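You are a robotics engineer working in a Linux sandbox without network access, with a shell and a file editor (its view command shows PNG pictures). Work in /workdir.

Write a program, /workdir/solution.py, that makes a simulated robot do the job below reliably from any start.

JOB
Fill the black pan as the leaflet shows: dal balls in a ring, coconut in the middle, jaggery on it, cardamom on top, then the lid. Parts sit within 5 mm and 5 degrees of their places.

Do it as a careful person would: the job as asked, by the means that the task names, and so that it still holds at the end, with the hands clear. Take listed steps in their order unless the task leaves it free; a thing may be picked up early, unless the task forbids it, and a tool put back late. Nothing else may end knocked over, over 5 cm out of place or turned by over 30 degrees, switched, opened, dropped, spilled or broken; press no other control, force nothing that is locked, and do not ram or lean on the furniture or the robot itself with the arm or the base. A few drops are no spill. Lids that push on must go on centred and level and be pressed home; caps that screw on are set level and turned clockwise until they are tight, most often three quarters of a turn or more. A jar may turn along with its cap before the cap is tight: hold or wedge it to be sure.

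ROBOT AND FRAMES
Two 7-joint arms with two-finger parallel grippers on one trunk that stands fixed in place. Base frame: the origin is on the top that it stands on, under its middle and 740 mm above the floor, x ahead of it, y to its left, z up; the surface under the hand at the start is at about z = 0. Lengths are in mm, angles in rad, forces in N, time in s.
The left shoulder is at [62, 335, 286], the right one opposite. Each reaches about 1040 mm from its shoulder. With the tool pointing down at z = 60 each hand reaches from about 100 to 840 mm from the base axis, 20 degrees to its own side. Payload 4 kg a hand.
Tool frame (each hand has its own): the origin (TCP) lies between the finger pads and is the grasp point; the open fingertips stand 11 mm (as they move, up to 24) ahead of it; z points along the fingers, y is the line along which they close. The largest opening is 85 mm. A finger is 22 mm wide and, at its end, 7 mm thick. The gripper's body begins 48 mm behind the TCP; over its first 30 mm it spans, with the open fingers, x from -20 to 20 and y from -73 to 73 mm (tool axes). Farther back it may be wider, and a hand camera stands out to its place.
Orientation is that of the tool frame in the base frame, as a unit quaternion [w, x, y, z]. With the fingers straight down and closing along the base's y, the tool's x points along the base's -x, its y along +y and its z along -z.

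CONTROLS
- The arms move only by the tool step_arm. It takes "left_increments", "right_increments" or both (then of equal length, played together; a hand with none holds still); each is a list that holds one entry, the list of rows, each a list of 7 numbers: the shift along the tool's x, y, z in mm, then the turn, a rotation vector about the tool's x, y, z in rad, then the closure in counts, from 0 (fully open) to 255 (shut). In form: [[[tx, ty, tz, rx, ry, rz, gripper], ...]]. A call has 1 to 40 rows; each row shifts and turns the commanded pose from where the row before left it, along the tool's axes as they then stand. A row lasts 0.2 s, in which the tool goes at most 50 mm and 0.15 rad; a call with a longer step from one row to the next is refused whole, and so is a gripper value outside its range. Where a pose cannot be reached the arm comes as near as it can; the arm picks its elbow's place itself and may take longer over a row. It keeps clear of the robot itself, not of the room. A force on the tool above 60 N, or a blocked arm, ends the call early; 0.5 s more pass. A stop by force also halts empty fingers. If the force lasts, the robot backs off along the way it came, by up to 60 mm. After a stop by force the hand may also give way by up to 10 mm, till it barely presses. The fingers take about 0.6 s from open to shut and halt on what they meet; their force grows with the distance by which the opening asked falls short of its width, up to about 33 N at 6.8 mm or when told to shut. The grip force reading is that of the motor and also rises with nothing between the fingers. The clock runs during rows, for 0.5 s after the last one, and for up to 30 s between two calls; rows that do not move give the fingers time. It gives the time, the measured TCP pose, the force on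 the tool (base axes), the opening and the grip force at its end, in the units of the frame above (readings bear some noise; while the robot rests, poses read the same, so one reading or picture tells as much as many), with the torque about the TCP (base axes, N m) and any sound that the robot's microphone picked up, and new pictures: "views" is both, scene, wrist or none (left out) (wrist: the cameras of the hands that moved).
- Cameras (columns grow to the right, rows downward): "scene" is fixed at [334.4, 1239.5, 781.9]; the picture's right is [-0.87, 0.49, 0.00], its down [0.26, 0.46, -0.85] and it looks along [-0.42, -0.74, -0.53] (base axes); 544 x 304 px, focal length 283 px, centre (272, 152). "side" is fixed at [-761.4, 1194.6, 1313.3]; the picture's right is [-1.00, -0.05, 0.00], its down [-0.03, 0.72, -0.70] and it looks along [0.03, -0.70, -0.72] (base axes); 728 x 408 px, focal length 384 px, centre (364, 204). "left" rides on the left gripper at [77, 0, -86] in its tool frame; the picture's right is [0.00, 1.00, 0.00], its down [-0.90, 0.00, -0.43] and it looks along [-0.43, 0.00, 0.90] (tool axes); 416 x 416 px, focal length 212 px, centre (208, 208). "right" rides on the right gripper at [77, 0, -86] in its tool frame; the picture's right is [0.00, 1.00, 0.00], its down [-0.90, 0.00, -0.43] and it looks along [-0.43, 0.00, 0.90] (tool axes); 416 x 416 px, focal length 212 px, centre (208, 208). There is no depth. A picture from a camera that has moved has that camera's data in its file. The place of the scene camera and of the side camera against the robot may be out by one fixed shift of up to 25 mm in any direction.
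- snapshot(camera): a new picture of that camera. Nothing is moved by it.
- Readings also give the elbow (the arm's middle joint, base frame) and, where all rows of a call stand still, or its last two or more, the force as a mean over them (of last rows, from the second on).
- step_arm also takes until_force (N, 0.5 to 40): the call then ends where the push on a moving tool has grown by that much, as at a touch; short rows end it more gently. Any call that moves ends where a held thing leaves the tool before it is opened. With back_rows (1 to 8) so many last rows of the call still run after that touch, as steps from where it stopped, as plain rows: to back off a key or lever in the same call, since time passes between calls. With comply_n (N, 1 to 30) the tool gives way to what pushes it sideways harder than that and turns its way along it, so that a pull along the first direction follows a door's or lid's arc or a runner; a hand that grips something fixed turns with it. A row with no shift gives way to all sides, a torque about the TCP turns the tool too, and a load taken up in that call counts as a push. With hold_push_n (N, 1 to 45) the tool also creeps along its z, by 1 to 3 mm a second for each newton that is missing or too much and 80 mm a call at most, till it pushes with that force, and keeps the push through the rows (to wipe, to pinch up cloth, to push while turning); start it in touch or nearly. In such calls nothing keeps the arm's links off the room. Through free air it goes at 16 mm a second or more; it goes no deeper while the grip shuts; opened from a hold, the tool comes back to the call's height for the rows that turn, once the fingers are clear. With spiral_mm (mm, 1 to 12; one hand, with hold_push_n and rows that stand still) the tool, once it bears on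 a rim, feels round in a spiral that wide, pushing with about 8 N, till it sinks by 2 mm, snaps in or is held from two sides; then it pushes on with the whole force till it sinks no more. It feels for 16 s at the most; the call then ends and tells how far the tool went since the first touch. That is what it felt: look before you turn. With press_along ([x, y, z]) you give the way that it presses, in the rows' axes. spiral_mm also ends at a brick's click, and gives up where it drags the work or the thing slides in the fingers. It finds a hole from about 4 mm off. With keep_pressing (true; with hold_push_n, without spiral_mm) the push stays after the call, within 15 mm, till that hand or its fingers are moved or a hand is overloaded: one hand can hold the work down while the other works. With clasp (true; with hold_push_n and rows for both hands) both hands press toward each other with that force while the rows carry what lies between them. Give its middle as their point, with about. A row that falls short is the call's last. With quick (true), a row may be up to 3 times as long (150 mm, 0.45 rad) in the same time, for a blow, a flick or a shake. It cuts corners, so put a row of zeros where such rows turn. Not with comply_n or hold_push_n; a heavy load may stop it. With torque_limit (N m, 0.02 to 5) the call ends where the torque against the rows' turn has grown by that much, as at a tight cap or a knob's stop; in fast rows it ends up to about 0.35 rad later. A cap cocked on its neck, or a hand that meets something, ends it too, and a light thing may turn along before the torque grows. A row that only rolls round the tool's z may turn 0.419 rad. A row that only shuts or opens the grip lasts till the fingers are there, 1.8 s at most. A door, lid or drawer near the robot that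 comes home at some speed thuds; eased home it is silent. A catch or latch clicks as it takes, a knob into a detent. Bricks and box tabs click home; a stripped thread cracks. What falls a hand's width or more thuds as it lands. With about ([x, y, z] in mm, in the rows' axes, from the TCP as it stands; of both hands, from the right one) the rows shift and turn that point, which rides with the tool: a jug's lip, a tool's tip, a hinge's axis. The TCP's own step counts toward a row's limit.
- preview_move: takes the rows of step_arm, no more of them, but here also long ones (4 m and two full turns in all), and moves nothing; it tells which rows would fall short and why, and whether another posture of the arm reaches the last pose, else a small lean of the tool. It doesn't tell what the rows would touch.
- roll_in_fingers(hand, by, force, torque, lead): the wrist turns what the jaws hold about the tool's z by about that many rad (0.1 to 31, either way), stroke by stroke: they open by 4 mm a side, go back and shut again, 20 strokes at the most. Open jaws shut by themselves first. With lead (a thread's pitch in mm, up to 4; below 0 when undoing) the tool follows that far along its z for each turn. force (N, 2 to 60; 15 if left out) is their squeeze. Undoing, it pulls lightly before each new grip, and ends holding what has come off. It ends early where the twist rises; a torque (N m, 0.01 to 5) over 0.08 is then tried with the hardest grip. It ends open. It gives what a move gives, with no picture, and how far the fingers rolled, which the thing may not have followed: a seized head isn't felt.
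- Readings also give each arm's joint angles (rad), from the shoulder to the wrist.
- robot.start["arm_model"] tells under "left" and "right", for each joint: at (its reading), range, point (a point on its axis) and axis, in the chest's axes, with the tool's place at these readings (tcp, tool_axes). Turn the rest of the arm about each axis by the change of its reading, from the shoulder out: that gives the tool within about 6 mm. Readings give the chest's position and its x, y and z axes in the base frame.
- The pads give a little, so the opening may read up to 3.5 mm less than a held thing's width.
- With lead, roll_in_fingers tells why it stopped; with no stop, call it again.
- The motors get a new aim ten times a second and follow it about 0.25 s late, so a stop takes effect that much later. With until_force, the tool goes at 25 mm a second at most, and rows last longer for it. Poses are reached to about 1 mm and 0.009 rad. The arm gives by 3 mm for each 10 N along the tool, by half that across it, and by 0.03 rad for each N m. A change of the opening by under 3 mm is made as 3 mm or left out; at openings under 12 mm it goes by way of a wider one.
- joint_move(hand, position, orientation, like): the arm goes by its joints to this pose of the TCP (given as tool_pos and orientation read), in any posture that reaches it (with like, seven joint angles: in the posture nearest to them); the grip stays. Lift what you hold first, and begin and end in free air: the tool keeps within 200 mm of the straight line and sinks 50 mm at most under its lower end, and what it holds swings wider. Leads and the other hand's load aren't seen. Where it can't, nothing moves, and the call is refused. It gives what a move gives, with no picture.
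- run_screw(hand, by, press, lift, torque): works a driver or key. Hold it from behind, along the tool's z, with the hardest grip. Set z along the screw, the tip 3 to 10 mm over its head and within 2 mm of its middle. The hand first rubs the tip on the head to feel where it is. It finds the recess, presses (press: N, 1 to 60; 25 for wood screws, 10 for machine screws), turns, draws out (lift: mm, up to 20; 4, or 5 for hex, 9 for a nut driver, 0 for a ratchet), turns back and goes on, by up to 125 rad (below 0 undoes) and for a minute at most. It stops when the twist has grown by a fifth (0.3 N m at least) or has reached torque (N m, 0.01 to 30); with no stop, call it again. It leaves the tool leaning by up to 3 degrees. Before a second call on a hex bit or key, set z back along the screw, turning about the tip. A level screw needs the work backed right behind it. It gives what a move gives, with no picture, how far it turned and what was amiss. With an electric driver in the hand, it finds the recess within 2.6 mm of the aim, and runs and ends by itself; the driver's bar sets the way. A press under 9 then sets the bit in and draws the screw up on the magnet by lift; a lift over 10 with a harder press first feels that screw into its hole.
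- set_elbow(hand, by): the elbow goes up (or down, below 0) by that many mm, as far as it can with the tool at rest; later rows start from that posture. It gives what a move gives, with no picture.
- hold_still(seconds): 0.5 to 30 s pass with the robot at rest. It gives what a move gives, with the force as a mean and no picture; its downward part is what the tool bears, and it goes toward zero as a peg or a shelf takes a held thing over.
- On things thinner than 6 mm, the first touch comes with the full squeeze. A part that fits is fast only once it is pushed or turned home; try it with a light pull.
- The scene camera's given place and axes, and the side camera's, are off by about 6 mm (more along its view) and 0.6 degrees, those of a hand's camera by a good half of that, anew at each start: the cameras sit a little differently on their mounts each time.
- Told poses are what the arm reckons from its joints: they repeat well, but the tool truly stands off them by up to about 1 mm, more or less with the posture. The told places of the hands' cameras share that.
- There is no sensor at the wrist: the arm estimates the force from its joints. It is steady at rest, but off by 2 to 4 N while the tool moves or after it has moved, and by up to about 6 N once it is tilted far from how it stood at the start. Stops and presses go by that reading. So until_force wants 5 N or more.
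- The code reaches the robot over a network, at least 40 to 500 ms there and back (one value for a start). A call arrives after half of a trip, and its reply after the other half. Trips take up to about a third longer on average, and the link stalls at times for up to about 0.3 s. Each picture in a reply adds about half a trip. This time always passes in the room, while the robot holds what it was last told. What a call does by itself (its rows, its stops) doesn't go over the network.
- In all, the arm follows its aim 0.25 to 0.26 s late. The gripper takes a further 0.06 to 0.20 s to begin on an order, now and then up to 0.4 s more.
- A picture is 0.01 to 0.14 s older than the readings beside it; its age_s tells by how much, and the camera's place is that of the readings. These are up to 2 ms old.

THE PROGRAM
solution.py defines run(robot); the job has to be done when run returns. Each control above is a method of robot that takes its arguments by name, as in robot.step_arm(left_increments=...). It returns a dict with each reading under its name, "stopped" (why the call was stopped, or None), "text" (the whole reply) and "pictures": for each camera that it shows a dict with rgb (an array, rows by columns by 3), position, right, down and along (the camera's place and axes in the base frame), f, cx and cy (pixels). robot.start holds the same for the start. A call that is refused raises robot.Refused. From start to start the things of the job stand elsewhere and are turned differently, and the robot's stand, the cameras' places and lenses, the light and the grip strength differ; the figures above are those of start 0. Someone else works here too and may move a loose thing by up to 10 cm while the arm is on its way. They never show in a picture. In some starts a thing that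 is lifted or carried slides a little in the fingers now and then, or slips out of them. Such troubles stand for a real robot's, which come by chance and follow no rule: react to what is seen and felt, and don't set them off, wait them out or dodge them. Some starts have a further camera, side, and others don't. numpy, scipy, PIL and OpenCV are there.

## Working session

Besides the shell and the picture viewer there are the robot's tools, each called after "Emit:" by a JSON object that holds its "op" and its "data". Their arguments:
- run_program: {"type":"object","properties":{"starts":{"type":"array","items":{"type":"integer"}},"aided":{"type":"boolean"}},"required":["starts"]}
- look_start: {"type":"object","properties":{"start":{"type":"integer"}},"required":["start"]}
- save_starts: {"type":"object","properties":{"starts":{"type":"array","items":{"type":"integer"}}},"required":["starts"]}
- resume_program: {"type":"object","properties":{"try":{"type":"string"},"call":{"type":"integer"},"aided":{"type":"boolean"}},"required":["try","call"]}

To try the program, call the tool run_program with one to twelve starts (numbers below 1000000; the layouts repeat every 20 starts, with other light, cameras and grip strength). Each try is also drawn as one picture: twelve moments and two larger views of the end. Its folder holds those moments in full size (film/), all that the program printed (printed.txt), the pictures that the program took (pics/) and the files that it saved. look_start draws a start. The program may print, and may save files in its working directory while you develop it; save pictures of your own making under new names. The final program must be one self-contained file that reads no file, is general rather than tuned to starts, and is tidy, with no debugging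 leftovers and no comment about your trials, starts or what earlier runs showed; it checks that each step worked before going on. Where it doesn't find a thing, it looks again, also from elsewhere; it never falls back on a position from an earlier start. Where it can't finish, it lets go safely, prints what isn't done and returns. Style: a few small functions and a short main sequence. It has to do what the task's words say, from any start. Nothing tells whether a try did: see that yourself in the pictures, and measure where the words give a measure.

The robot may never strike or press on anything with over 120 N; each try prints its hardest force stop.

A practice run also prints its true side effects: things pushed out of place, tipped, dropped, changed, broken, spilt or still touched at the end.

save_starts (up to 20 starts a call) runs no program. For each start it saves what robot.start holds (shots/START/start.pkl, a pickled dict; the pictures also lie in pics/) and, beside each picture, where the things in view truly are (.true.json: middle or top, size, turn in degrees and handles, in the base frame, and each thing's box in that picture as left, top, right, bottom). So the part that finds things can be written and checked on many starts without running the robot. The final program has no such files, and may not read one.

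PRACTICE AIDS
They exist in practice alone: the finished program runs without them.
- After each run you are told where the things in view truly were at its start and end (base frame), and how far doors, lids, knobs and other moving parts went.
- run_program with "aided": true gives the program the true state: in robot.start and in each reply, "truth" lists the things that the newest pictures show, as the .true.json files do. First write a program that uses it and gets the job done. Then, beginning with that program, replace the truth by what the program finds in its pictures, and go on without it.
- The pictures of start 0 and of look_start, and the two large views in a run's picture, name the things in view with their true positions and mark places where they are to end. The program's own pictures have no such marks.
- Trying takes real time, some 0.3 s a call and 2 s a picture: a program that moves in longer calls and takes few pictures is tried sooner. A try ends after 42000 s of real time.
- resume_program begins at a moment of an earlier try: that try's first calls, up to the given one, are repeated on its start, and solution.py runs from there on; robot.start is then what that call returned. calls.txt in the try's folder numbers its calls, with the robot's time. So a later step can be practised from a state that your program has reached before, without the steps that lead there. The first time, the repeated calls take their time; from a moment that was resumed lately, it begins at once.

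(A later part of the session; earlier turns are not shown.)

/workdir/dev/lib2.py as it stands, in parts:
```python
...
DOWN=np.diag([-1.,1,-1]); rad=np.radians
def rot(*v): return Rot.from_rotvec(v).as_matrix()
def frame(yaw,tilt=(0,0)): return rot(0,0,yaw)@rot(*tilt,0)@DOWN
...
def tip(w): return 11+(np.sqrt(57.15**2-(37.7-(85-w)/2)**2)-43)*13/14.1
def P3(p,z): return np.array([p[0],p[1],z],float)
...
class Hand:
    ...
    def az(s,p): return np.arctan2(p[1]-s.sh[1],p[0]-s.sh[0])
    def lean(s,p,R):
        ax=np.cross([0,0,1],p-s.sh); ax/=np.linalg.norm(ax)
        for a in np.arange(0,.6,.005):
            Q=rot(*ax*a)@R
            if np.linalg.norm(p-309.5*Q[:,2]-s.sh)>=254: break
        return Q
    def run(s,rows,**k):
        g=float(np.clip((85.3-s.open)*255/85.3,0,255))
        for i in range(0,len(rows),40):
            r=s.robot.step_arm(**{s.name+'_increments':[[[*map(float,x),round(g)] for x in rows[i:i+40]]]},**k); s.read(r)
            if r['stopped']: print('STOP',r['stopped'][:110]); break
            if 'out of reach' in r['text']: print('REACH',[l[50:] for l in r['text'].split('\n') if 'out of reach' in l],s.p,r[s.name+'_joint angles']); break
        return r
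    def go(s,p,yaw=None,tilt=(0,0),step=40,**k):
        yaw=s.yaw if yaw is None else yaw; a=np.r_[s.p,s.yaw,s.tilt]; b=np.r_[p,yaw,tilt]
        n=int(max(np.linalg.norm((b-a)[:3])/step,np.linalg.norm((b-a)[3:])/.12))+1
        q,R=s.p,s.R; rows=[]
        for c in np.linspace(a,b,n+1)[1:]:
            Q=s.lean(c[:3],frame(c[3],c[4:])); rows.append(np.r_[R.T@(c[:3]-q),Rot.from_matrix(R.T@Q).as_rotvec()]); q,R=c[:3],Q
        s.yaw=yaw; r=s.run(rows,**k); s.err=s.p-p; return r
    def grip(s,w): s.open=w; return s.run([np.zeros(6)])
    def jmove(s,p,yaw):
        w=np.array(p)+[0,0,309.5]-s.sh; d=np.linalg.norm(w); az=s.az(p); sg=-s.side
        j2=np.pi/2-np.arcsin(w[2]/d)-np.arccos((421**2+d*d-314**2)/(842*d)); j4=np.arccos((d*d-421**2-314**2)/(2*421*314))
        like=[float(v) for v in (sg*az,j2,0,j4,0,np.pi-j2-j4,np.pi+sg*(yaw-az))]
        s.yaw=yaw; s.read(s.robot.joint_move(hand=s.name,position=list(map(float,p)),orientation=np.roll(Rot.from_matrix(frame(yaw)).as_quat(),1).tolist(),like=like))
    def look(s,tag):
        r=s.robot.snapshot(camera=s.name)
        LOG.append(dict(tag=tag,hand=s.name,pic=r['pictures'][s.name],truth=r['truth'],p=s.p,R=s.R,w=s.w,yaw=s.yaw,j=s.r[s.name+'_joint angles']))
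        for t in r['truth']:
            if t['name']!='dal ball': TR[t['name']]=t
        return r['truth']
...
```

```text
jaggery block [1.9, 39.4, 1.5, 38.6] 1.8 [ 1.1 -0.4  0.8] [ 0.4 -1.6  0.2] [ 0. -1.] 36.0 0 [0.731, 0.564, -0.129, 1.484, 0.07, 1.108, 2.089]
([414.0, -397.0, 9.0], 164.0, 22)
([414.0, -397.0, 9.0], 164.0, 22)
{'name': 'glass lid', 'centre': [373.0, 39.0, 115.0], 'size': [242.0, 242.0, 67.0], 'yaw': -91.0, 'tilt': 1, 'foot_top_z': [80.0, 151.0]} [373.99821433  38.99821433]
STOP stopped in row 13 (left hand): the force on the tool changed by as much as was asked; the commanded pose now l
[374.8  38.8 109.6] [ 1.2 -0.6 -2.3] [ 0.4 -1.3 -2.4]
{'name': 'glass lid', 'centre': [374.0, 39.0, 76.0], 'size': [242.0, 242.0, 67.0], 'yaw': -90.0, 'tilt': 0, 'foot_top_z': [42.0, 109.0]} [373.99821433  38.99821433]

start 20: the program ran to its end; ended at 311 s after 177 calls; force stops 0; side effects: none; picture: runs/013_start20/film.png
truly, at the start (base frame, mm): black puran pan middle [403.0, 67.0, 25.0], turned -90.0 degrees; dal ball middle [274.0, -159.0, 21.0], turned 88.0 degrees; dal ball middle [272.0, -234.0, 21.0], turned 138.0 degrees; dal ball middle [349.0, -161.0, 21.0], turned -172.0 degrees; dal ball middle [347.0, -236.0, 21.0], turned -122.0 degrees; dal ball middle [424.0, -164.0, 21.0], turned -72.0 degrees; dal ball middle [422.0, -239.0, 21.0], turned -22.0 degrees; coconut cake middle [408.0, -339.0, 14.0], turned 88.0 degrees; jaggery block middle [322.0, -313.0, 15.0], turned 88.0 degrees; large cardamom middle [269.0, -332.0, 8.0], turned 67.0 degrees; glass lid middle [357.0, 322.0, 34.0], turned -90.0 degrees; puran leaflet middle [644.0, -96.0, 133.0], turned -90.0 degrees; orange t-shirt middle [378.0, -568.0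, 36.0], its own corners (two of the hem, then the upper outer ends) [[373.0, -489.0, 5.0], [381.0, -561.0, 5.0], [279.0, -617.0, 5.0], [454.0, -513.0, 5.0]], the middle of its top edge [355.0, -652.0, 9.0], 21% lying open; washing basket middle [368.0, -565.0, 40.0], turned -180.0 degrees; ingredient tray middle [346.0, -261.0, 9.0], turned -92.0 degrees
truly, at the end (base frame, mm): black puran pan middle [404.0, 67.0, 25.0], turned -90.0 degrees; dal ball middle [429.0, 66.0, 22.0], turned -75.0 degrees; dal ball middle [308.0, -3.0, 22.0], turned -13.0 degrees; dal ball middle [368.0, 99.0, 22.0], turned 92.0 degrees; dal ball middle [369.0, -37.0, 22.0], turned 154.0 degrees; dal ball middle [309.0, 66.0, 22.0], turned -101.0 degrees; dal ball middle [427.0, -3.0, 22.0], turned -39.0 degrees; coconut cake middle [367.0, 31.0, 15.0], turned 125.0 degrees; jaggery block middle [348.0, -100.0, 27.0], turned 140.0 degrees; large cardamom middle [269.0, -332.0, 8.0], turned 67.0 degrees; glass lid middle [369.0, 32.0, 76.0], turned -90.0 degrees; puran leaflet middle [644.0, -96.0, 133.0], turned -90.0 degrees; orange t-shirt middle [378.0, -568.0, 36.0], its own corners (two of the hem, then the upper outer ends) [[373.0, -489.0, 5.0], [381.0, -561.0, 5.0], [279.0, -617.0, 5.0], [454.0, -513.0, 5.0]], the middle of its top edge [355.0, -652.0, 9.0], 21% lying open; washing basket middle [368.0, -565.0, 40.0], turned -180.0 degrees; ingredient tray middle [346.0, -262.0, 9.0], turned -92.0 degrees
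STOP stopped in row 1 (right hand): the held thing left the tool; the commanded pose is now the measured one
dal ball [22.9, 41.5, 1.4, 42.9] 1.5 [0.9 0.8 0.6] [ 0.6 -0.4  1.2] [ 1.2 -0.5] 22.0 0 [0.766, 0.532, -0.072, 1.534, 0.038, 1.077, 2.115]
dal ball [4.0, 43.5, 3.6, 43.5] 3.8 [0.5 0.5 0.8] [ 0.2 -1.3  0.9] [ 0. -2.] 22.0 0 [0.815, 0.525, 0.003, 1.541, -0.007, 1.07, 2.152]
dal ball [3.7, 44.1, 3.9, 44.1] 3.5 [-0.3  0.2  0.2] [ 0.1 -0.3  1. ] [ 0.8 -0.5] 22.0 0 [0.871, 0.529, 0.089, 1.538, -0.052, 1.077, 2.19]
dal ball [2.3, 43.5, 3.0, 43.5] 2.5 [-0.1 -0.1 -0.6] [-0.2 -0.1  0.9] [-0.2 -0.5] 22.0 0 [0.841, 0.532, 0.037, 1.534, -0.019, 1.079, 2.161]
dal ball [2.8, 43.5, 2.7, 43.5] 3.8 [ 0.   0.1 -0.3] [1.  0.2 0.2] [1. 0.] 22.0 0 [0.85, 0.531, 0.058, 1.534, -0.035, 1.082, 2.171]
dal ball [3.2, 43.5, 2.4, 43.5] 3.2 [0.6 0.3 0.3] [ 0.3 -0.6  1.6] [-0.8 -0.5] 22.0 0 [0.812, 0.531, -0.002, 1.538, 0.0, 1.077, 2.15]
coconut cake [2.7, 48.4, 3.0, 48.4] 2.9 [ 0.  -0.6 -0.1] [ 0.  -0.2 -0.2] [-1. -1.] 15.0 0 [0.768, 0.536, -0.077, 1.531, 0.049, 1.084, 2.096]
STOP stopped in row 8 (right hand): the held thing left the tool; the commanded pose is now the measured one
jaggery block [3.6, 39.7, 3.4, 39.7] 0.1 [ 0.2 -0.3 -0.7] [-0.7 -0.3 -0.4] [ -20. -132.] 27.0 70 [0.716, 0.536, -0.154, 1.534, 0.089, 1.073, 2.059]
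([269.0, -332.0, 8.0], 67.0, 0)
([269.0, -332.0, 8.0], 67.0, 0)
{'name': 'glass lid', 'centre': [369.0, 32.0, 115.0], 'size': [242.0, 242.0, 67.0], 'yaw': -90.0, 'tilt': 0, 'foot_top_z': [81.0, 149.0]} [368.99821433  31.99821433]
STOP stopped in row 13 (left hand): the force on the tool changed by as much as was asked; the commanded pose now l
[369.3  31.7 109.6] [ 0.  -2.8 -3.7] [ 0.3 -2.5 -4.3]
{'name': 'glass lid', 'centre': [369.0, 32.0, 76.0], 'size': [242.0, 242.0, 67.0], 'yaw': -90.0, 'tilt': 0, 'foot_top_z': [42.0, 109.0]} [368.99821433  31.99821433]

start 25: the program ran to its end; ended at 279 s after 177 calls; force stops 0; side effects: none; picture: runs/013_start25/film.png
truly, at the start (base frame, mm): black puran pan middle [408.0, 79.0, 25.0], turned -91.0 degrees; dal ball middle [275.0, -176.0, 21.0], turned 94.0 degrees; dal ball middle [279.0, -251.0, 21.0], turned 144.0 degrees; dal ball middle [349.0, -172.0, 21.0], turned -166.0 degrees; dal ball middle [354.0, -246.0, 21.0], turned -116.0 degrees; dal ball middle [424.0, -167.0, 21.0], turned -66.0 degrees; dal ball middle [429.0, -242.0, 21.0], turned -16.0 degrees; coconut cake middle [425.0, -342.0, 14.0], turned 94.0 degrees; jaggery block middle [337.0, -325.0, 15.0], turned 94.0 degrees; large cardamom middle [286.0, -313.0, 8.0], turned -144.0 degrees; glass lid middle [366.0, 335.0, 34.0], turned -91.0 degrees; orange t-shirt middle [378.0, -568.0, 36.0], its own corners (two of the hem, then the upper outer ends) [[373.0, -489.0, 5.0], [381.0, -561.0, 5.0], [279.0, -617.0, 5.0], [454.0, -513.0, 5.0]], the middle of its top edge [355.0, -652.0, 9.0], 21% lying open; washing basket middle [368.0, -565.0, 40.0], turned -180.0 degrees; ingredient tray middle [356.0, -271.0,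 9.0], turned -86.0 degrees; puran leaflet middle [646.0, -88.0, 133.0], turned -91.0 degrees
truly, at the end (base frame, mm): black puran pan middle [408.0, 79.0, 25.0], turned -91.0 degrees; dal ball middle [312.0, 80.0, 22.0], turned 51.0 degrees; dal ball middle [433.0, 8.0, 22.0], turned 119.0 degrees; dal ball middle [373.0, 112.0, 22.0], turned 99.0 degrees; dal ball middle [353.0, -248.0, 21.0], turned -111.0 degrees; dal ball middle [431.0, 78.0, 22.0], turned 144.0 degrees; dal ball middle [311.0, 10.0, 22.0], turned -156.0 degrees; coconut cake middle [426.0, -342.0, 14.0], turned 85.0 degrees; jaggery block middle [371.0, 45.0, 16.0], turned 127.0 degrees; large cardamom middle [286.0, -313.0, 8.0], turned -144.0 degrees; glass lid middle [374.0, 45.0, 76.0], turned -90.0 degrees; puran leaflet middle [646.0, -88.0, 133.0], turned -91.0 degrees; orange t-shirt middle [378.0, -568.0, 36.0], its own corners (two of the hem, then the upper outer ends) [[373.0, -489.0, 5.0], [381.0, -561.0, 5.0], [279.0, -617.0, 5.0], [454.0, -513.0, 5.0]], the middle of its top edge [355.0, -652.0, 9.0], 21% lying open; washing basket middle [368.0, -565.0, 40.0], turned -180.0 degrees; ingredient tray middle [356.0, -271.0, 9.0], turned -86.0 degrees
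STOP stopped in row 1 (right hand): the held thing left the tool; the commanded pose is now the measured one
dal ball [1.4, 42.8, 1.6, 42.8] 1.7 [-0.8  0.1  0.3] [-1.1  0.2 -0.4] [-1.7 -0.1] 22.0 0 [0.773, 0.565, -0.084, 1.48, 0.049, 1.101, 2.1]
STOP stopped in row 15 (right hand): the force on the tool changed by as much as was asked; the commanded pose now 
dal ball [3.2, 43.2, 3.8, 43.2] 3.1 [-0.1  1.2  0.6] [-0.2 -0.   0.1] [-0.6 -1.6] 22.0 0 [0.833, 0.557, 0.009, 1.487, -0.003, 1.096, 2.15]
dal ball [3.2, 43.2, 2.9, 43.2] 3.6 [0.2 0.2 0.2] [-0.9  0.1  0.5] [-1.2 -0.2] 22.0 0 [0.887, 0.555, 0.098, 1.497, -0.061, 1.093, 2.196]
dal ball [3.2, 43.7, 3.3, 43.7] 2.9 [-0.3  0.4  0.1] [0.1 0.  0.6] [-1.  -1.2] 22.0 0 [0.892, 0.559, 0.101, 1.491, -0.058, 1.1, 2.192]
STOP stopped in row 3 (right hand): the held thing left the tool; the commanded pose is now the measured one
dal ball [3.0, 43.7, 3.4, 43.7] 0.1 [ 0.  -0.5  0.4] [ 0.  -0.   0.3] [-60.2  34.4] 22.0 0 [0.805, 0.555, -0.035, 1.489, 0.023, 1.096, 2.124]
dal ball [3.0, 43.7, 2.3, 43.7] 3.4 [1.  0.4 0.4] [ 0.7 -0.4  0.5] [ 1.5 -1.1] 22.0 0 [0.785, 0.555, -0.061, 1.491, 0.03, 1.094, 2.126]
STOP stopped in row 1 (right hand): the held thing left the tool; the commanded pose is now the measured one
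STOP stopped in row 3 (right hand): the held thing left the tool; the commanded pose is now the measured one
coconut cake [5.5, 47.6, 1.4, 50.8] 0.1 [ 0.4  0.8 -0.8] [-0.4 -0.5 -0.7] [  53.6 -386.6] 14.0 0 [0.775, 0.562, -0.091, 1.478, 0.059, 1.108, 2.091]
jaggery block [2.5, 39.1, 3.3, 39.1] 3.0 [ 0.1 -0.4 -0.6] [-0.7  0.7 -0.1] [-1.4  0.4] 16.0 0 [0.742, 0.567, -0.136, 1.482, 0.084, 1.1, 2.084]
([286.0, -313.0, 8.0], -144.0, 0)
([286.0, -313.0, 8.0], -144.0, 0)
{'name': 'glass lid', 'centre': [372.0, 44.0, 115.0], 'size': [242.0, 242.0, 67.0], 'yaw': -90.0, 'tilt': 1, 'foot_top_z': [80.0, 150.0]} [372.39267988  44.61441066]
STOP stopped in row 14 (left hand): the force on the tool changed by as much as was asked; the commanded pose now l
[373.6  44.9 110.4] [-0.8  0.1 -0.9] [-0.5  0.1 -2.5]
{'name': 'glass lid', 'centre': [374.0, 45.0, 76.0], 'size': [242.0, 242.0, 67.0], 'yaw': -90.0, 'tilt': 0, 'foot_top_z': [42.0, 109.0]} [372.39267988  44.61441066]

start 27: the program ran to its end; ended at 285 s after 177 calls; force stops 0; side effects: none; picture: runs/013_start27/film.png
truly, at the start (base frame, mm): black puran pan middle [403.0, 100.0, 25.0], turned -89.0 degrees; dal ball middle [283.0, -160.0, 21.0], turned 90.0 degrees; dal ball middle [283.0, -235.0, 21.0], turned 140.0 degrees; dal ball middle [358.0, -160.0, 21.0], turned -170.0 degrees; dal ball middle [358.0, -235.0, 21.0], turned -120.0 degrees; dal ball middle [433.0, -160.0, 21.0], turned -70.0 degrees; dal ball middle [433.0, -235.0, 21.0], turned -20.0 degrees; coconut cake middle [423.0, -335.0, 14.0], turned 90.0 degrees; jaggery block middle [336.0, -312.0, 15.0], turned 90.0 degrees; large cardamom middle [304.0, -389.0, 8.0], turned 127.0 degrees; glass lid middle [354.0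, 355.0, 34.0], turned -89.0 degrees; puran leaflet middle [645.0, -61.0, 133.0], turned -89.0 degrees; ingredient tray middle [358.0, -260.0, 9.0], turned -90.0 degrees; orange t-shirt middle [377.0, -568.0, 36.0], its own corners (two of the hem, then the upper outer ends) [[373.0, -489.0, 5.0], [381.0, -561.0, 5.0], [279.0, -617.0, 5.0], [454.0, -513.0, 5.0]], the middle of its top edge [355.0, -652.0, 9.0], 21% lying open; washing basket middle [368.0, -565.0, 40.0], turned 180.0 degrees
truly, at the end (base frame, mm): black puran pan middle [403.0, 100.0, 25.0], turned -89.0 degrees; dal ball middle [427.0, 101.0, 22.0], turned -71.0 degrees; dal ball middle [307.0, 29.0, 22.0], turned -7.0 degrees; dal ball middle [367.0, 133.0, 22.0], turned 97.0 degrees; dal ball middle [369.0, -5.0, 22.0], turned 158.0 degrees; dal ball middle [308.0, 98.0, 22.0], turned -98.0 degrees; dal ball middle [429.0, 31.0, 22.0], turned -39.0 degrees; coconut cake middle [368.0, 63.0, 15.0], turned 129.0 degrees; jaggery block middle [369.0, 66.0, 36.0], turned 123.0 degrees; large cardamom middle [304.0, -389.0, 8.0], turned 127.0 degrees; glass lid middle [369.0, 64.0, 76.0], turned -89.0 degrees; puran leaflet middle [645.0, -61.0, 133.0], turned -89.0 degrees; orange t-shirt middle [377.0, -568.0, 36.0], its own corners (two of the hem, then the upper outer ends) [[373.0, -489.0, 5.0], [381.0, -561.0, 5.0], [279.0, -617.0, 5.0], [454.0, -513.0, 5.0]], the middle of its top edge [355.0, -652.0, 9.0], 21% lying open; washing basket middle [368.0, -565.0, 40.0], turned 180.0 degrees; ingredient tray middle [358.0, -260.0, 9.0], turned -90.0 degrees
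dal ball [5.7, 42.8, 5.9, 43.2] 5.8 [0.6 0.3 0.4] [0.3 0.6 0.6] [-0.8  1.1] 22.0 0 [0.812, 0.588, -0.073, 1.435, 0.044, 1.121, 2.114]
dal ball [6.4, 42.8, 6.4, 42.8] 6.3 [-0.3 -0.6  0.5] [ 0.5 -0.5  0.6] [-0.4 -0.4] 22.0 0 [0.885, 0.583, 0.042, 1.438, -0.023, 1.121, 2.164]
STOP stopped in row 1 (right hand): the held thing left the tool; the commanded pose is now the measured one
dal ball [0.5, 42.3, 1.1, 42.3] 1.4 [0.5 0.1 0.1] [-0.8  0.9  0.3] [-0.3  0.2] 22.0 0 [0.902, 0.581, 0.08, 1.445, -0.059, 1.117, 2.199]
dal ball [5.8, 43.2, 5.7, 43.2] 6.4 [ 0.6 -0.   0.5] [-0.6 -0.2  0.4] [-2.5  0.1] 22.0 0 [0.867, 0.583, 0.01, 1.44, -0.002, 1.114, 2.143]
dal ball [5.6, 43.2, 5.6, 43.2] 5.3 [ 0.4  0.1 -0.6] [ 0.4 -0.   0.6] [-0.8 -0.4] 22.0 0 [0.874, 0.586, 0.024, 1.435, -0.014, 1.121, 2.154]
dal ball [5.7, 42.8, 5.9, 42.8] 6.3 [ 0.2 -0.5 -0.2] [ 0.6 -0.5  0.8] [0.  0.1] 22.0 0 [0.878, 0.585, 0.028, 1.436, -0.01, 1.122, 2.155]
coconut cake [4.4, 46.5, 4.7, 46.5] 4.0 [-0.2  0.4  0.1] [-0.1 -1.5  1. ] [-0.6 -1.4] 15.0 0 [0.792, 0.59, -0.117, 1.436, 0.077, 1.122, 2.077]
jaggery block [3.9, 39.6, 4.5, 39.6] 4.3 [-0.5 -0.5 -0. ] [-0.   1.1 -0.3] [0.4 1.6] 36.0 0 [0.768, 0.588, -0.147, 1.442, 0.084, 1.114, 2.075]
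([304.0, -389.0, 8.0], 127.0, 0)
([304.0, -389.0, 8.0], 127.0, 0)
{'name': 'glass lid', 'centre': [367.0, 64.0, 116.0], 'size': [242.0, 242.0, 67.0], 'yaw': -89.0, 'tilt': 1, 'foot_top_z': [80.0, 152.0]} [368.61441066  64.39267988]
STOP stopped in row 13 (left hand): the force on the tool changed by as much as was asked; the commanded pose now l
[368.7  64.3 110.2] [-1.3 -0.1 -2.5] [-0.9  0.1 -1.9]
{'name': 'glass lid', 'centre': [369.0, 64.0, 76.0], 'size': [242.0, 242.0, 67.0], 'yaw': -89.0, 'tilt': 0, 'foot_top_z': [42.0, 109.0]} [368.61441066  64.39267988]

start 36: the program ran to its end; ended at 305 s after 177 calls; force stops 0; side effects: none; picture: runs/013_start36/film.png
truly, at the start (base frame, mm): black puran pan middle [338.0, 203.0, 25.0], turned -91.0 degrees; dal ball middle [233.0, -60.0, 21.0], turned 90.0 degrees; dal ball middle [233.0, -135.0, 21.0], turned 140.0 degrees; dal ball middle [308.0, -60.0, 21.0], turned -170.0 degrees; dal ball middle [308.0, -135.0, 21.0], turned -120.0 degrees; dal ball middle [383.0, -60.0, 21.0], turned -70.0 degrees; dal ball middle [383.0, -135.0, 21.0], turned -20.0 degrees; coconut cake middle [373.0, -235.0, 14.0], turned 90.0 degrees; jaggery block middle [286.0, -212.0, 15.0], turned 90.0 degrees; large cardamom middle [251.0, -321.0, 4.0], turned 73.0 degrees; glass lid middle [298.0, 459.0, 34.0], turned -91.0 degrees; ingredient tray middle [308.0, -160.0, 9.0], turned -90.0 degrees; puran leaflet middle [574.0, 33.0, 133.0], turned -91.0 degrees; orange t-shirt middle [327.0, -468.0, 36.0], its own corners (two of the hem, then the upper outer ends) [[323.0, -389.0, 5.0], [331.0, -461.0, 5.0], [229.0, -517.0, 5.0], [404.0, -413.0, 5.0]], the middle of its top edge [305.0, -552.0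, 9.0], 21% lying open; washing basket middle [318.0, -465.0, 40.0], turned -180.0 degrees
truly, at the end (base frame, mm): black puran pan middle [338.0, 203.0, 25.0], turned -91.0 degrees; dal ball middle [362.0, 203.0, 22.0], turned 87.0 degrees; dal ball middle [242.0, 135.0, 22.0], turned 146.0 degrees; dal ball middle [303.0, 238.0, 22.0], turned 77.0 degrees; dal ball middle [301.0, 100.0, 22.0], turned 135.0 degrees; dal ball middle [244.0, 204.0, 22.0], turned -116.0 degrees; dal ball middle [361.0, 134.0, 22.0], turned -57.0 degrees; coconut cake middle [302.0, 169.0, 15.0], turned 123.0 degrees; jaggery block middle [378.0, -220.0, 15.0], turned 93.0 degrees; large cardamom middle [251.0, -321.0, 4.0], turned 73.0 degrees; glass lid middle [303.0, 168.0, 76.0], turned -91.0 degrees; orange t-shirt middle [327.0, -468.0, 36.0], its own corners (two of the hem, then the upper outer ends) [[323.0, -389.0, 5.0], [331.0, -461.0, 5.0], [229.0, -517.0, 5.0], [404.0, -413.0, 5.0]], the middle of its top edge [305.0, -552.0, 9.0], 21% lying open; puran leaflet middle [574.0, 33.0, 133.0], turned -91.0 degrees; washing basket middle [318.0, -465.0, 40.0], turned -180.0 degrees; ingredient tray middle [308.0, -160.0, 9.0], turned -90.0 degrees; poli box left back ear middle [142.0, 149.0, -178.0], turned to 0.0 degrees (shut 90.0, open 0.0)
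truly, parts that move: poli box left back ear turns from 90 (shut) to 0 (open) degrees: 0 at the start, 0 to 0 on the way, 0 at the end; poli box left lid wing turns from 90 (shut) to 0 (open) degrees: 0 at the start, 0 to 0 on the way, 0 at the end; poli box left side turns from 90 (shut) to 0 (open) degrees: 0 at the start, 0 to 0 on the way, 0 at the end
dal ball [6.3, 43.2, 5.8, 43.2] 5.5 [ 0.2 -0.1 -0.5] [ 0.4 -0.1  0.4] [-0.7  0.9] 22.0 0 [0.953, 0.721, -0.237, 1.206, 0.166, 1.23, 2.023]
dal ball [6.2, 43.2, 6.0, 43.2] 6.4 [-0.4  0.1  0.1] [0.7 0.5 0.3] [-0.6  0.4] 22.0 0 [0.991, 0.714, -0.157, 1.206, 0.105, 1.23, 2.065]
STOP stopped in row 1 (right hand): the held thing left the tool; the commanded pose is now the measured one
dal ball [26.6, 42.1, 4.8, 42.8] 3.0 [ 0.  0. -0.] [0.9 0.3 0.4] [ 0.8 -0.2] 22.0 0 [1.023, 0.709, -0.098, 1.213, 0.065, 1.222, 2.091]
dal ball [6.4, 42.8, 6.1, 42.8] 5.9 [0.6 0.2 0.9] [ 0.4 -0.5  0.7] [-0.  -0.2] 22.0 0 [1.018, 0.716, -0.112, 1.203, 0.077, 1.232, 2.082]
STOP stopped in row 1 (right hand): the held thing left the tool; the commanded pose is now the measured one
dal ball [11.2, 42.5, 0.2, 43.9] 4.1 [ 0.8 -0.8 -0.7] [0.1 0.9 0.2] [-0.2  0.4] 22.0 0 [1.056, 0.707, -0.035, 1.21, 0.023, 1.227, 2.128]
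STOP stopped in row 1 (right hand): the held thing left the tool; the commanded pose is now the measured one
dal ball [12.1, 42.5, 10.4, 43.2] 7.2 [ 0.1 -0.3  0.4] [-0.1  0.3  1.1] [-0.5  0.9] 22.0 0 [1.084, 0.705, 0.016, 1.211, -0.009, 1.223, 2.143]
coconut cake [3.4, 47.9, 3.4, 47.9] 2.6 [-0.3  0.3  0.2] [-0.2 -0.2  0.5] [-0.4  0.4] 15.0 0 [1.033, 0.707, -0.082, 1.215, 0.056, 1.22, 2.101]
jaggery block [0.0, 38.2, 0.0, 38.2] 0.1 [-0.3 -0.5 -0. ] [ 0.9 -1.   0.8] [  75.6 -388.6] 15.0 0 [1.047, 0.712, -0.047, 1.201, 0.026, 1.234, 2.119]
([251.0, -321.0, 4.0], 73.0, 114)
([251.0, -321.0, 4.0], 73.0, 114)
{'name': 'glass lid', 'centre': [301.0, 168.0, 113.0], 'size': [242.0, 242.0, 67.0], 'yaw': -91.0, 'tilt': 0, 'foot_top_z': [79.0, 148.0]} [302.39267988 168.61441066]
STOP stopped in row 12 (left hand): the force on the tool changed by as much as was asked; the commanded pose now l
[303.1 168.2 109.8] [-1.7 -0.9 -3.3] [ 0.  -1.1 -3.3]
{'name': 'glass lid', 'centre': [303.0, 168.0, 76.0], 'size': [242.0, 242.0, 67.0], 'yaw': -91.0, 'tilt': 0, 'foot_top_z': [42.0, 109.0]} [302.39267988 168.61441066]
```

```bash
cd /workdir; python3 - <<'E'
import pickle
for s,name in ((10,'jaggery block'),(1,'dal ball'),(36,'jaggery block'),(6,'glass lid')):
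    L=pickle.load(open(f'runs/013_start{s}/log.pkl','rb'))
    print('start',s)
    last=None
    for i,l in enumerate(L):
        t=[(t['centre'],t['size'],t['yaw'],t['tilt'],{k:v for k,v in t.items() if k not in('name','centre','size','yaw','tilt','foot_top_z')}) for t in l['truth'] if t['name']==name and (name!='dal ball' or t['centre'][1]>-70 and t['centre'][1]<0)]
        if t and t!=last: print(i,l['tag'],l['p'].round(),t); last=t
E
grep -n "" runs/013_start10/calls.txt | sed -n 24,50p | cut -c1-220; grep -n "" runs/013_start10/calls.txt | sed -n 126,150p | cut -c1-220
```

```text
start 10
0 survey [ 430. -240.  280.] [([336.0, -262.0, 15.0], [42.0, 42.0, 22.0], 90.0, 0, {})]
36 held jaggery block [375.  88.  89.] [([336.0, -261.0, 15.0], [42.0, 42.0, 22.0], 90.0, 0, {})]
start 1
0 survey [ 430. -240.  279.] [([283.0, -60.0, 21.0], [45.0, 45.0, 33.0], 90.0, 0, {}), ([358.0, -60.0, 21.0], [45.0, 45.0, 33.0], -170.0, 0, {}), ([433.0, -60.0, 21.0], [45.0, 45.0, 33.0], -70.0, 0, {})]
8 held dal ball [432. 174.  91.] [([358.0, -60.0, 21.0], [45.0, 45.0, 33.0], -170.0, 0, {}), ([433.0, -60.0, 21.0], [45.0, 45.0, 33.0], -70.0, 0, {})]
12 held dal ball [371. 207.  91.] [([348.0, -46.0, 24.0], [45.0, 45.0, 33.0], -172.0, 48, {}), ([433.0, -60.0, 21.0], [45.0, 45.0, 33.0], -70.0, 0, {})]
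16 held dal ball [309. 175.  90.] [([348.0, -46.0, 24.0], [45.0, 45.0, 33.0], -172.0, 48, {})]
start 36
0 survey [ 430. -240.  280.] [([286.0, -212.0, 15.0], [42.0, 42.0, 22.0], 90.0, 0, {})]
35 low jaggery block [ 286. -212.   72.] [([378.0, -220.0, 15.0], [42.0, 42.0, 22.0], 93.0, 0, {})]
start 6
0 survey [ 430. -239.  279.] [([358.0, 340.0, 34.0], [242.0, 242.0, 67.0], -90.0, 0, {})]
49 lid held [297. 100. 148.] [([296.0, 103.0, 113.0], [242.0, 242.0, 67.0], -90.0, 7, {})]
50 lid held [298. 101. 128.] [([296.0, 103.0, 92.0], [242.0, 242.0, 67.0], -89.0, 7, {})]
51 pan [324. 108. 190.] [([294.0, 105.0, 79.0], [242.0, 242.0, 67.0], -89.0, 3, {})]
24:24 43.6 s step_arm
25:25 45.3 s step_arm
26:26 46.1 s step_arm
27:27 47.2 s step_arm
28:28 53.0 s step_arm
29:29 53.3 s snapshot
30:30 56.9 s step_arm
31:31 57.9 s step_arm
32:32 59.5 s step_arm
33:33 64.2 s step_arm
34:34 64.3 s snapshot
35:35 66.2 s step_arm
36:36 66.3 s snapshot
37:37 67.1 s step_arm
38:38 67.2 s snapshot
39:39 69.6 s step_arm
40:40 70.8 s step_arm
41:41 71.6 s step_arm
42:42 72.8 s step_arm
43:43 76.4 s step_arm
44:44 76.5 s snapshot
45:45 80.1 s step_arm
46:46 81.1 s step_arm
47:47 82.5 s step_arm
48:48 85.7 s step_arm
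49:49 85.8 s snapshot
50:50 87.6 s step_arm
126:126 196.4 s snapshot
127:127 198.0 s step_arm
128:128 198.1 s snapshot
129:129 200.5 s step_arm
130:130 201.7 s step_arm
131:131 202.3 s step_arm
132:132 203.5 s step_arm
133:133 206.6 s step_arm
134:134 206.7 s snapshot
135:135 210.1 s step_arm
136:136 211.1 s step_arm
137:137 212.6 s step_arm
138:138 213.9 s step_arm
139:139 214.0 s snapshot
140:140 217.0 s step_arm
141:141 217.1 s snapshot
142:142 220.9 s step_arm
143:143 221.0 s snapshot
144:144 222.8 s step_arm
145:145 222.9 s snapshot
146:146 223.9 s step_arm
147:147 224.0 s snapshot
148:148 225.1 s step_arm
149:149 225.2 s snapshot
150:150 226.6 s step_arm
```

```bash
cd /workdir; cp solution.py dev/collect.py; cat dev/lib2.py > solution.py; cat >> solution.py <<'E'
def run(robot):
    L,A=Hand(robot,'left'),Hand(robot,'right')
    for H in (L,A): H.go(P3(H.p,340),0)
    L.go([430,450,340],0)
    A.go([450,-260,340],0); A.jmove([450,-260,340],rad(-30))
    A.go([430,-240,280],rad(-15)); T=A.look('survey'); balls=[t['centre'] for t in T if t['name']=='dal ball']
    def g(w):
        t=A.r['time']; r=A.grip(w); return f"{w}:{A.w}/{A.gf}/{r['time']-t:.1f}s"
    print('air',[g(w) for w in (60,41.8,60,41.8,60,41.8,60,48,45,42,39,60,41.8,60,41.8,60,41.8,60,41.8,60,41.8)])
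    for k,c in enumerate(sorted(balls,key=lambda b:-b[0])):
        yaw=A.az(c)-rad(25); w=44; A.open=60
        A.go(P3(c,100),yaw)
        q=P3(c,8); R=A.lean(q+[0,0,20],frame(yaw)); p=q-R[:,2]*tip(w); tilt=Rot.from_matrix(rot(0,0,-yaw)@R@DOWN).as_rotvec()[:2]
        A.go(p+[0,0,42],yaw,tilt); A.go(p,yaw,tilt,step=5,until_force=6)
        for i in range(6):
            o=[g(41.8)]
            if A.r['stopped']: print(A.r['text'][:400])
            o+=[g(41.8),g(60)]; print(k,o)
        A.go(P3(c,100),yaw); print([(t['centre'],t['tilt']) for t in A.look('x') if np.hypot(t['centre'][0]-c[0],t['centre'][1]-c[1])<30],c)
E
grep -n "^TR\|^LOG" solution.py
```

```text
9:LOG=[]
52:TR={}
```

Emit:
{"op": "run_program", "data": {"starts": [36], "aided": true}}

```text
start 36: the program ran to its end; ended at 219 s after 166 calls; force stops 0; side effects: none; picture: runs/014_start36/film.png
truly, at the start (base frame, mm): black puran pan middle [338.0, 203.0, 25.0], turned -91.0 degrees; dal ball middle [233.0, -60.0, 21.0], turned 90.0 degrees; dal ball middle [233.0, -135.0, 21.0], turned 140.0 degrees; dal ball middle [308.0, -60.0, 21.0], turned -170.0 degrees; dal ball middle [308.0, -135.0, 21.0], turned -120.0 degrees; dal ball middle [383.0, -60.0, 21.0], turned -70.0 degrees; dal ball middle [383.0, -135.0, 21.0], turned -20.0 degrees; coconut cake middle [373.0, -235.0, 14.0], turned 90.0 degrees; jaggery block middle [286.0, -212.0, 15.0], turned 90.0 degrees; large cardamom middle [251.0, -321.0, 4.0], turned 73.0 degrees; glass lid middle [298.0, 459.0, 34.0], turned -91.0 degrees; ingredient tray middle [308.0, -160.0, 9.0], turned -90.0 degrees; puran leaflet middle [574.0, 33.0, 133.0], turned -91.0 degrees; orange t-shirt middle [327.0,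 -468.0, 36.0], its own corners (two of the hem, then the upper outer ends) [[323.0, -389.0, 5.0], [331.0, -461.0, 5.0], [229.0, -517.0, 5.0], [404.0, -413.0, 5.0]], the middle of its top edge [305.0, -552.0, 9.0], 21% lying open; washing basket middle [318.0, -465.0, 40.0], turned -180.0 degrees
truly, at the end (base frame, mm): black puran pan middle [338.0, 203.0, 25.0], turned -91.0 degrees; dal ball middle [233.0, -60.0, 21.0], turned 90.0 degrees; dal ball middle [233.0, -134.0, 21.0], turned 140.0 degrees; dal ball middle [308.0, -59.0, 21.0], turned -170.0 degrees; dal ball middle [307.0, -134.0, 21.0], turned -121.0 degrees; dal ball middle [383.0, -59.0, 21.0], turned -69.0 degrees; dal ball middle [383.0, -135.0, 21.0], turned -20.0 degrees; coconut cake middle [373.0, -235.0, 14.0], turned 90.0 degrees; jaggery block middle [286.0, -212.0, 15.0], turned 90.0 degrees; glass lid middle [298.0, 459.0, 34.0], turned -91.0 degrees; ingredient tray middle [308.0, -160.0, 9.0], turned -90.0 degrees; order tray middle [248.0, -320.0, -174.0], turned -90.0 degrees; poli box left side middle [142.0, 28.0, -178.0], turned to 0.0 degrees (shut 90.0, open 0.0); washing basket middle [318.0, -465.0, 40.0], turned -180.0 degrees; orange t-shirt middle [327.0, -468.0, 36.0], its own corners (two of the hem, then the upper outer ends) [[323.0, -389.0, 5.0], [331.0, -461.0, 5.0], [229.0, -517.0, 5.0], [404.0, -413.0, 5.0]], the middle of its top edge [305.0, -552.0, 9.0], 21% lying open; puran leaflet middle [574.0, 33.0, 133.0], turned -91.0 degrees
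truly, parts that move: poli box left side turns from 90 (shut) to 0 (open) degrees: 0 at the start, 0 to 0 on the way, 0 at the end; poli box left back ear turns from 90 (shut) to 0 (open) degrees: 0 at the start, 0 to 0 on the way, 0 at the end
.21, -0.11, -0.03]
left_grip_width: 85.3
left_gripper_force: 0.0
left_joint angles: [-1.19, 0.545, -1.445, 1.504, 0.538, 1.569, 2.902]
left_elbow: [129.1, 531.0, 648.9]
right_tool_pos: [382.5, -135.5, 30.2]
righ
1 ['41.8:43.2/4.9/1.9s', '41.8:43.2/3.6/1.0s', '60:59.8/0.0/1.4s']
1 ['41.8:43.2/3.8/1.3s', '41.8:43.2/4.0/1.1s', '60:59.8/0.0/1.3s']
1 ['41.8:43.2/4.0/1.3s', '41.8:43.2/3.6/1.0s', '60:59.8/0.1/1.3s']
1 ['41.8:43.2/3.9/1.2s', '41.8:43.2/3.9/1.1s', '60:59.8/0.1/1.3s']
1 ['41.8:43.2/3.8/1.2s', '41.8:43.2/3.6/1.0s', '60:59.8/0.1/1.6s']
1 ['41.8:43.2/3.8/1.6s', '41.8:43.2/3.9/1.1s', '60:59.8/0.0/1.4s']
[([383.0, -135.0, 21.0], 0)] [383.0, -135.0, 21.0]
2 ['41.8:43.6/3.4/1.4s', '41.8:43.6/4.2/1.0s', '60:59.8/0.0/1.5s']
2 ['41.8:43.6/3.8/1.4s', '41.8:43.6/3.9/1.1s', '60:59.8/0.0/1.5s']
2 ['41.8:43.6/3.8/1.4s', '41.8:43.6/3.9/1.0s', '60:59.8/0.1/1.3s']
2 ['41.8:43.6/4.8/1.4s', '41.8:43.6/4.1/1.1s', '60:59.8/0.1/1.2s']
2 ['41.8:43.6/3.7/1.4s', '41.8:43.6/4.4/1.1s', '60:59.8/0.1/1.4s']
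2 ['41.8:43.6/4.1/1.5s', '41.8:43.6/3.9/1.0s', '60:59.8/0.0/1.3s']
[([308.0, -59.0, 21.0], 0)] [308.0, -60.0, 21.0]
3 ['41.8:43.2/4.7/1.2s', '41.8:43.2/4.3/1.1s', '60:59.8/0.1/1.4s']
3 ['41.8:43.2/3.6/1.3s', '41.8:43.2/3.7/1.0s', '60:59.8/0.1/1.3s']
3 ['41.8:43.2/4.3/1.2s', '41.8:43.2/4.2/1.0s', '60:59.8/0.1/1.3s']
3 ['41.8:43.2/4.5/1.4s', '41.8:43.2/3.3/1.1s', '60:59.8/0.0/1.4s']
3 ['41.8:43.2/4.0/1.3s', '41.8:43.2/4.0/1.1s', '60:59.8/0.1/1.3s']
3 ['41.8:43.2/3.8/1.2s', '41.8:43.2/3.8/1.0s', '60:59.8/0.1/1.4s']
[([307.0, -134.0, 21.0], 0), ([308.0, -160.0, 9.0], 0)] [308.0, -135.0, 21.0]
4 ['41.8:43.6/4.4/1.5s', '41.8:43.6/3.8/1.0s', '60:59.8/0.0/1.5s']
4 ['41.8:43.6/3.8/1.3s', '41.8:43.6/4.4/1.1s', '60:59.8/0.1/1.2s']
4 ['41.8:43.6/4.5/1.3s', '41.8:43.6/3.9/1.0s', '60:59.8/0.1/1.3s']
4 ['41.8:43.6/4.0/1.4s', '41.8:43.6/4.0/1.1s', '60:59.8/0.1/1.5s']
4 ['41.8:43.6/4.4/1.3s', '41.8:43.6/3.6/1.0s', '60:59.8/0.1/1.5s']
4 ['41.8:43.6/4.5/1.6s', '41.8:43.6/3.4/1.1s', '60:59.8/0.1/1.3s']
[([233.0, -60.0, 21.0], 0)] [233.0, -60.0, 21.0]
5 ['41.8:43.2/3.9/1.4s', '41.8:43.2/3.6/1.0s', '60:59.8/0.1/1.4s']
5 ['41.8:43.2/3.5/1.3s', '41.8:43.2/3.8/1.1s', '60:59.8/0.2/1.4s']
5 ['41.8:43.2/4.3/1.2s', '41.8:43.2/3.4/1.1s', '60:59.8/0.0/1.5s']
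5 ['41.8:43.2/3.6/1.5s', '41.8:43.2/4.4/1.0s', '60:59.8/0.0/1.4s']
5 ['41.8:43.2/3.8/1.3s', '41.8:43.2/4.2/1.0s', '60:59.8/0.1/1.3s']
5 ['41.8:43.2/3.7/1.2s', '41.8:43.2/4.1/1.1s', '60:59.8/0.1/1.2s']
[([233.0, -134.0, 21.0], 0)] [233.0, -135.0, 21.0]
```

```bash
cd /workdir; cut -c1-700 runs/014_start36/printed.txt | head -30
```

```text
air ['60:60.1/0.1/2.0s', '41.8:42.1/0.1/1.3s', '60:60.1/0.0/1.2s', '41.8:42.1/0.1/1.5s', '60:60.1/0.2/1.2s', '41.8:42.1/0.1/1.3s', '60:60.1/0.0/1.5s', '48:47.9/0.2/1.2s', '45:45.4/0.0/1.5s', '42:42.1/0.1/1.6s', '39:39.2/0.0/1.6s', '60:60.1/0.1/1.4s', '41.8:42.1/0.1/1.3s', '60:60.1/0.0/1.5s', '41.8:42.1/0.1/1.3s', '60:60.1/0.1/1.2s', '41.8:42.1/0.0/1.3s', '60:60.1/0.1/1.3s', '41.8:42.1/0.1/1.4s', '60:60.1/0.1/1.3s', '41.8:42.1/0.1/1.2s']
STOP stopped in row 1 (right hand): the held thing left the tool; the commanded pose is now the measured one
0 ['41.8:42.8/17.1/1.2s', '41.8:42.8/2.1/0.9s', '60:60.1/0.1/1.3s']
0 ['41.8:42.1/5.4/1.3s', '41.8:42.1/5.5/1.1s', '60:60.1/0.0/1.2s']
0 ['41.8:42.1/5.5/1.5s', '41.8:42.1/5.4/1.0s', '60:60.1/0.0/1.8s']
0 ['41.8:42.1/5.4/1.3s', '41.8:42.1/5.2/1.1s', '60:60.1/0.0/1.4s']
0 ['41.8:42.1/5.6/1.6s', '41.8:42.1/5.0/1.1s', '60:60.1/0.1/1.4s']
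0 ['41.8:42.1/5.7/1.3s', '41.8:42.1/5.7/1.0s', '60:60.1/0.0/1.6s']
[([383.0, -59.0, 21.0], 0)] [383.0, -60.0, 21.0]
STOP stopped in row 1 (right hand): the held thing left the tool; the commanded pose is now the measured one
time: 77.6
left_tool_pos: [430.8, 450.7, 340.4]
left_orientation: [-0.003, 0.0, 1.0, 0.0]
left_contact_force: [-0.1, -1.4, -0.5]
left_mean force: [-0.08, -1.36, -0.52]
left_wrist_torque: [0.21, -0.11, -0.03]
left_grip_width: 85.3
left_gripper_force: 0.0
left_joint angles: [-1.19, 0.545, -1.445, 1.504, 0.538, 1.569, 2.902]
left_elbow: [129.1, 531.0, 648.9]
right_tool_pos: [382.5, -135.5, 30.2]
righ
1 ['41.8:43.2/4.9/1.9s', '41.8:43.2/3.6/1.0s', '60:59.8/0.0/1.4s']
1 ['41.8:43.2/3.8/1.3s', '41.8:43.2/4.0/1.1s', '60:59.8/0.0/1.3s']
1 ['41.8:43.2/4.0/1.3s', '41.8:43.2/3.6/1.0s', '60:59.8/0.1/1.3s']
1 ['41.8:43.2/3.9/1.2s', '41.8:43.2/3.9/1.1s', '60:59.8/0.1/1.3s']
1 ['41.8:43.2/3.8/1.2s', '41.8:43.2/3.6/1.0s', '60:59.8/0.1/1.6s']
1 ['41.8:43.2/3.8/1.6s', '41.8:43.2/3.9/1.1s', '60:59.8/0.0/1.4s']
[([383.0, -135.0, 21.0], 0)] [383.0, -135.0, 21.0]
2 ['41.8:43.6/3.4/1.4s', '41.8:43.6/4.2/1.0s', '60:59.8/0.0/1.5s']
```

```bash
cd /workdir; cat > dev/show.py <<'E'
import pickle,glob,cv2,numpy as np,sys
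def load(run): return pickle.load(open(glob.glob(f'/workdir/runs/{run}*/log.pkl')[0] if not run.endswith('/') else f'/workdir/runs/{run}log.pkl','rb'))
def proj(pic,P):
    q=(np.array(P,float)-pic['position'])@np.array([pic['right'],pic['down'],pic['along']]).T
    return q[...,:2]/q[...,2:]*pic['f']+[pic['cx'],pic['cy']]
def crop(pic,P,r=50,out=300,gam=1):
    u=proj(pic,P); M=np.array([[out/2/r,0,out/2-u[0]*out/2/r],[0,out/2/r,out/2-u[1]*out/2/r]])
    im=cv2.warpAffine(pic['rgb'],M,(out,out),flags=cv2.INTER_CUBIC)
    return (255*(im/255)**gam).astype(np.uint8)
def grid(ims,n,out='/workdir/v/s.png',labels=None):
    ims=[np.ascontiguousarray(i) for i in ims]
    for i,l in zip(ims,labels or []): cv2.putText(i,str(l),(3,14),0,0.45,(0,255,255),1)
    while len(ims)%n: ims.append(ims[0]*0)
    cv2.imwrite(out,np.vstack([np.hstack(ims[k:k+n]) for k in range(0,len(ims),n)])[...,::-1])
E
python3 - <<'E'
import sys; sys.path.insert(0,'dev')
from show import *
ims=[]
L=load('013_start10/')
for i in (34,35,38,39,40): ims.append(crop(L[i]['pic'],[336,-262,15],40,gam=.6))
L=load('013_start1/')
for i in (6,7,10,11,14): ims.append(crop(L[i]['pic'],[358,-60,21],60,gam=.7))
L=load('013_start20/')
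for i in (37,38,39,42,43): ims.append(crop(L[i]['pic'],[348,-100,27],50,gam=.6))
grid(ims,5)
E
```

```text
(no output)
```

View /workdir/v/s.png

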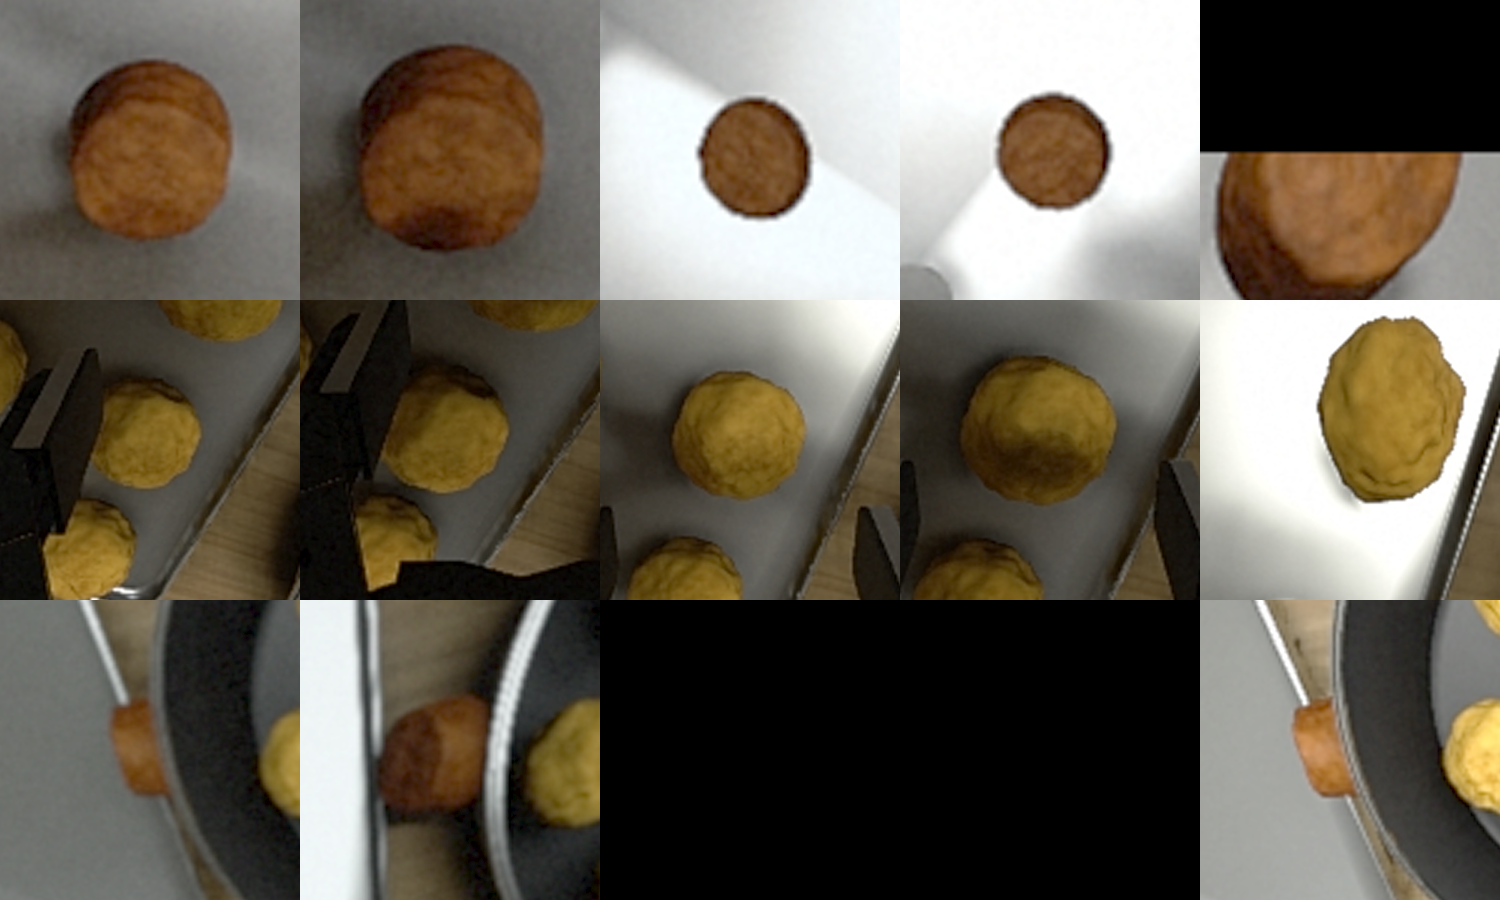

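```bash
cd /workdir; cat dev/lib2.py > solution.py; cat >> solution.py <<'E'
def run(robot):
    L,A=Hand(robot,'left'),Hand(robot,'right')
    for H in (L,A): H.go(P3(H.p,340),0)
    L.go([430,450,340],0)
    A.go([450,-260,340],0); A.jmove([450,-260,340],rad(-30))
    A.go([430,-240,280],rad(-15)); T=A.look('survey'); parts=[t for t in T if t['name'] in('dal ball','coconut cake','jaggery block')]
    def g(w):
        t=A.r['time']; r=A.grip(w); return f"{A.w}/{A.gf}"+('!' if r['stopped'] else '')
    for k,t in enumerate(parts):
      c=t['centre']; w,wg={'d':(44,41.8),'c':(52,47.5),'j':(40,38.3)}[t['name'][0]]
      A.open=w+16; A.go(P3(c,100),A.az(c)-rad(25))
      for i in range(4):
        yaw=A.az(c)-rad(25+40*i); A.open=w+16
        q=P3(c,8); R=A.lean(q+[0,0,20],frame(yaw)); p=q-R[:,2]*tip(w); tilt=Rot.from_matrix(rot(0,0,-yaw)@R@DOWN).as_rotvec()[:2]
        A.go(p+[0,0,42],yaw,tilt); A.go(p,yaw,tilt,step=10)
        o=[g(x) for x in ([wg+10.5,wg+7,wg+3.5,wg,wg] if (i+k)%2 else [wg,wg])]
        g(w+16); print(t['name'][:3],k,i,'B' if (i+k)%2 else 'A',np.degrees(tilt).round(),o)
        A.go(p+[0,0,42],yaw,tilt)
      A.go(P3(c,100),yaw)
E
sed -i "s/if r\['stopped'\]: print('STOP',r\['stopped'\]\[:110\]); break/if r['stopped']: break/" solution.py
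```

```text
(no output)
```

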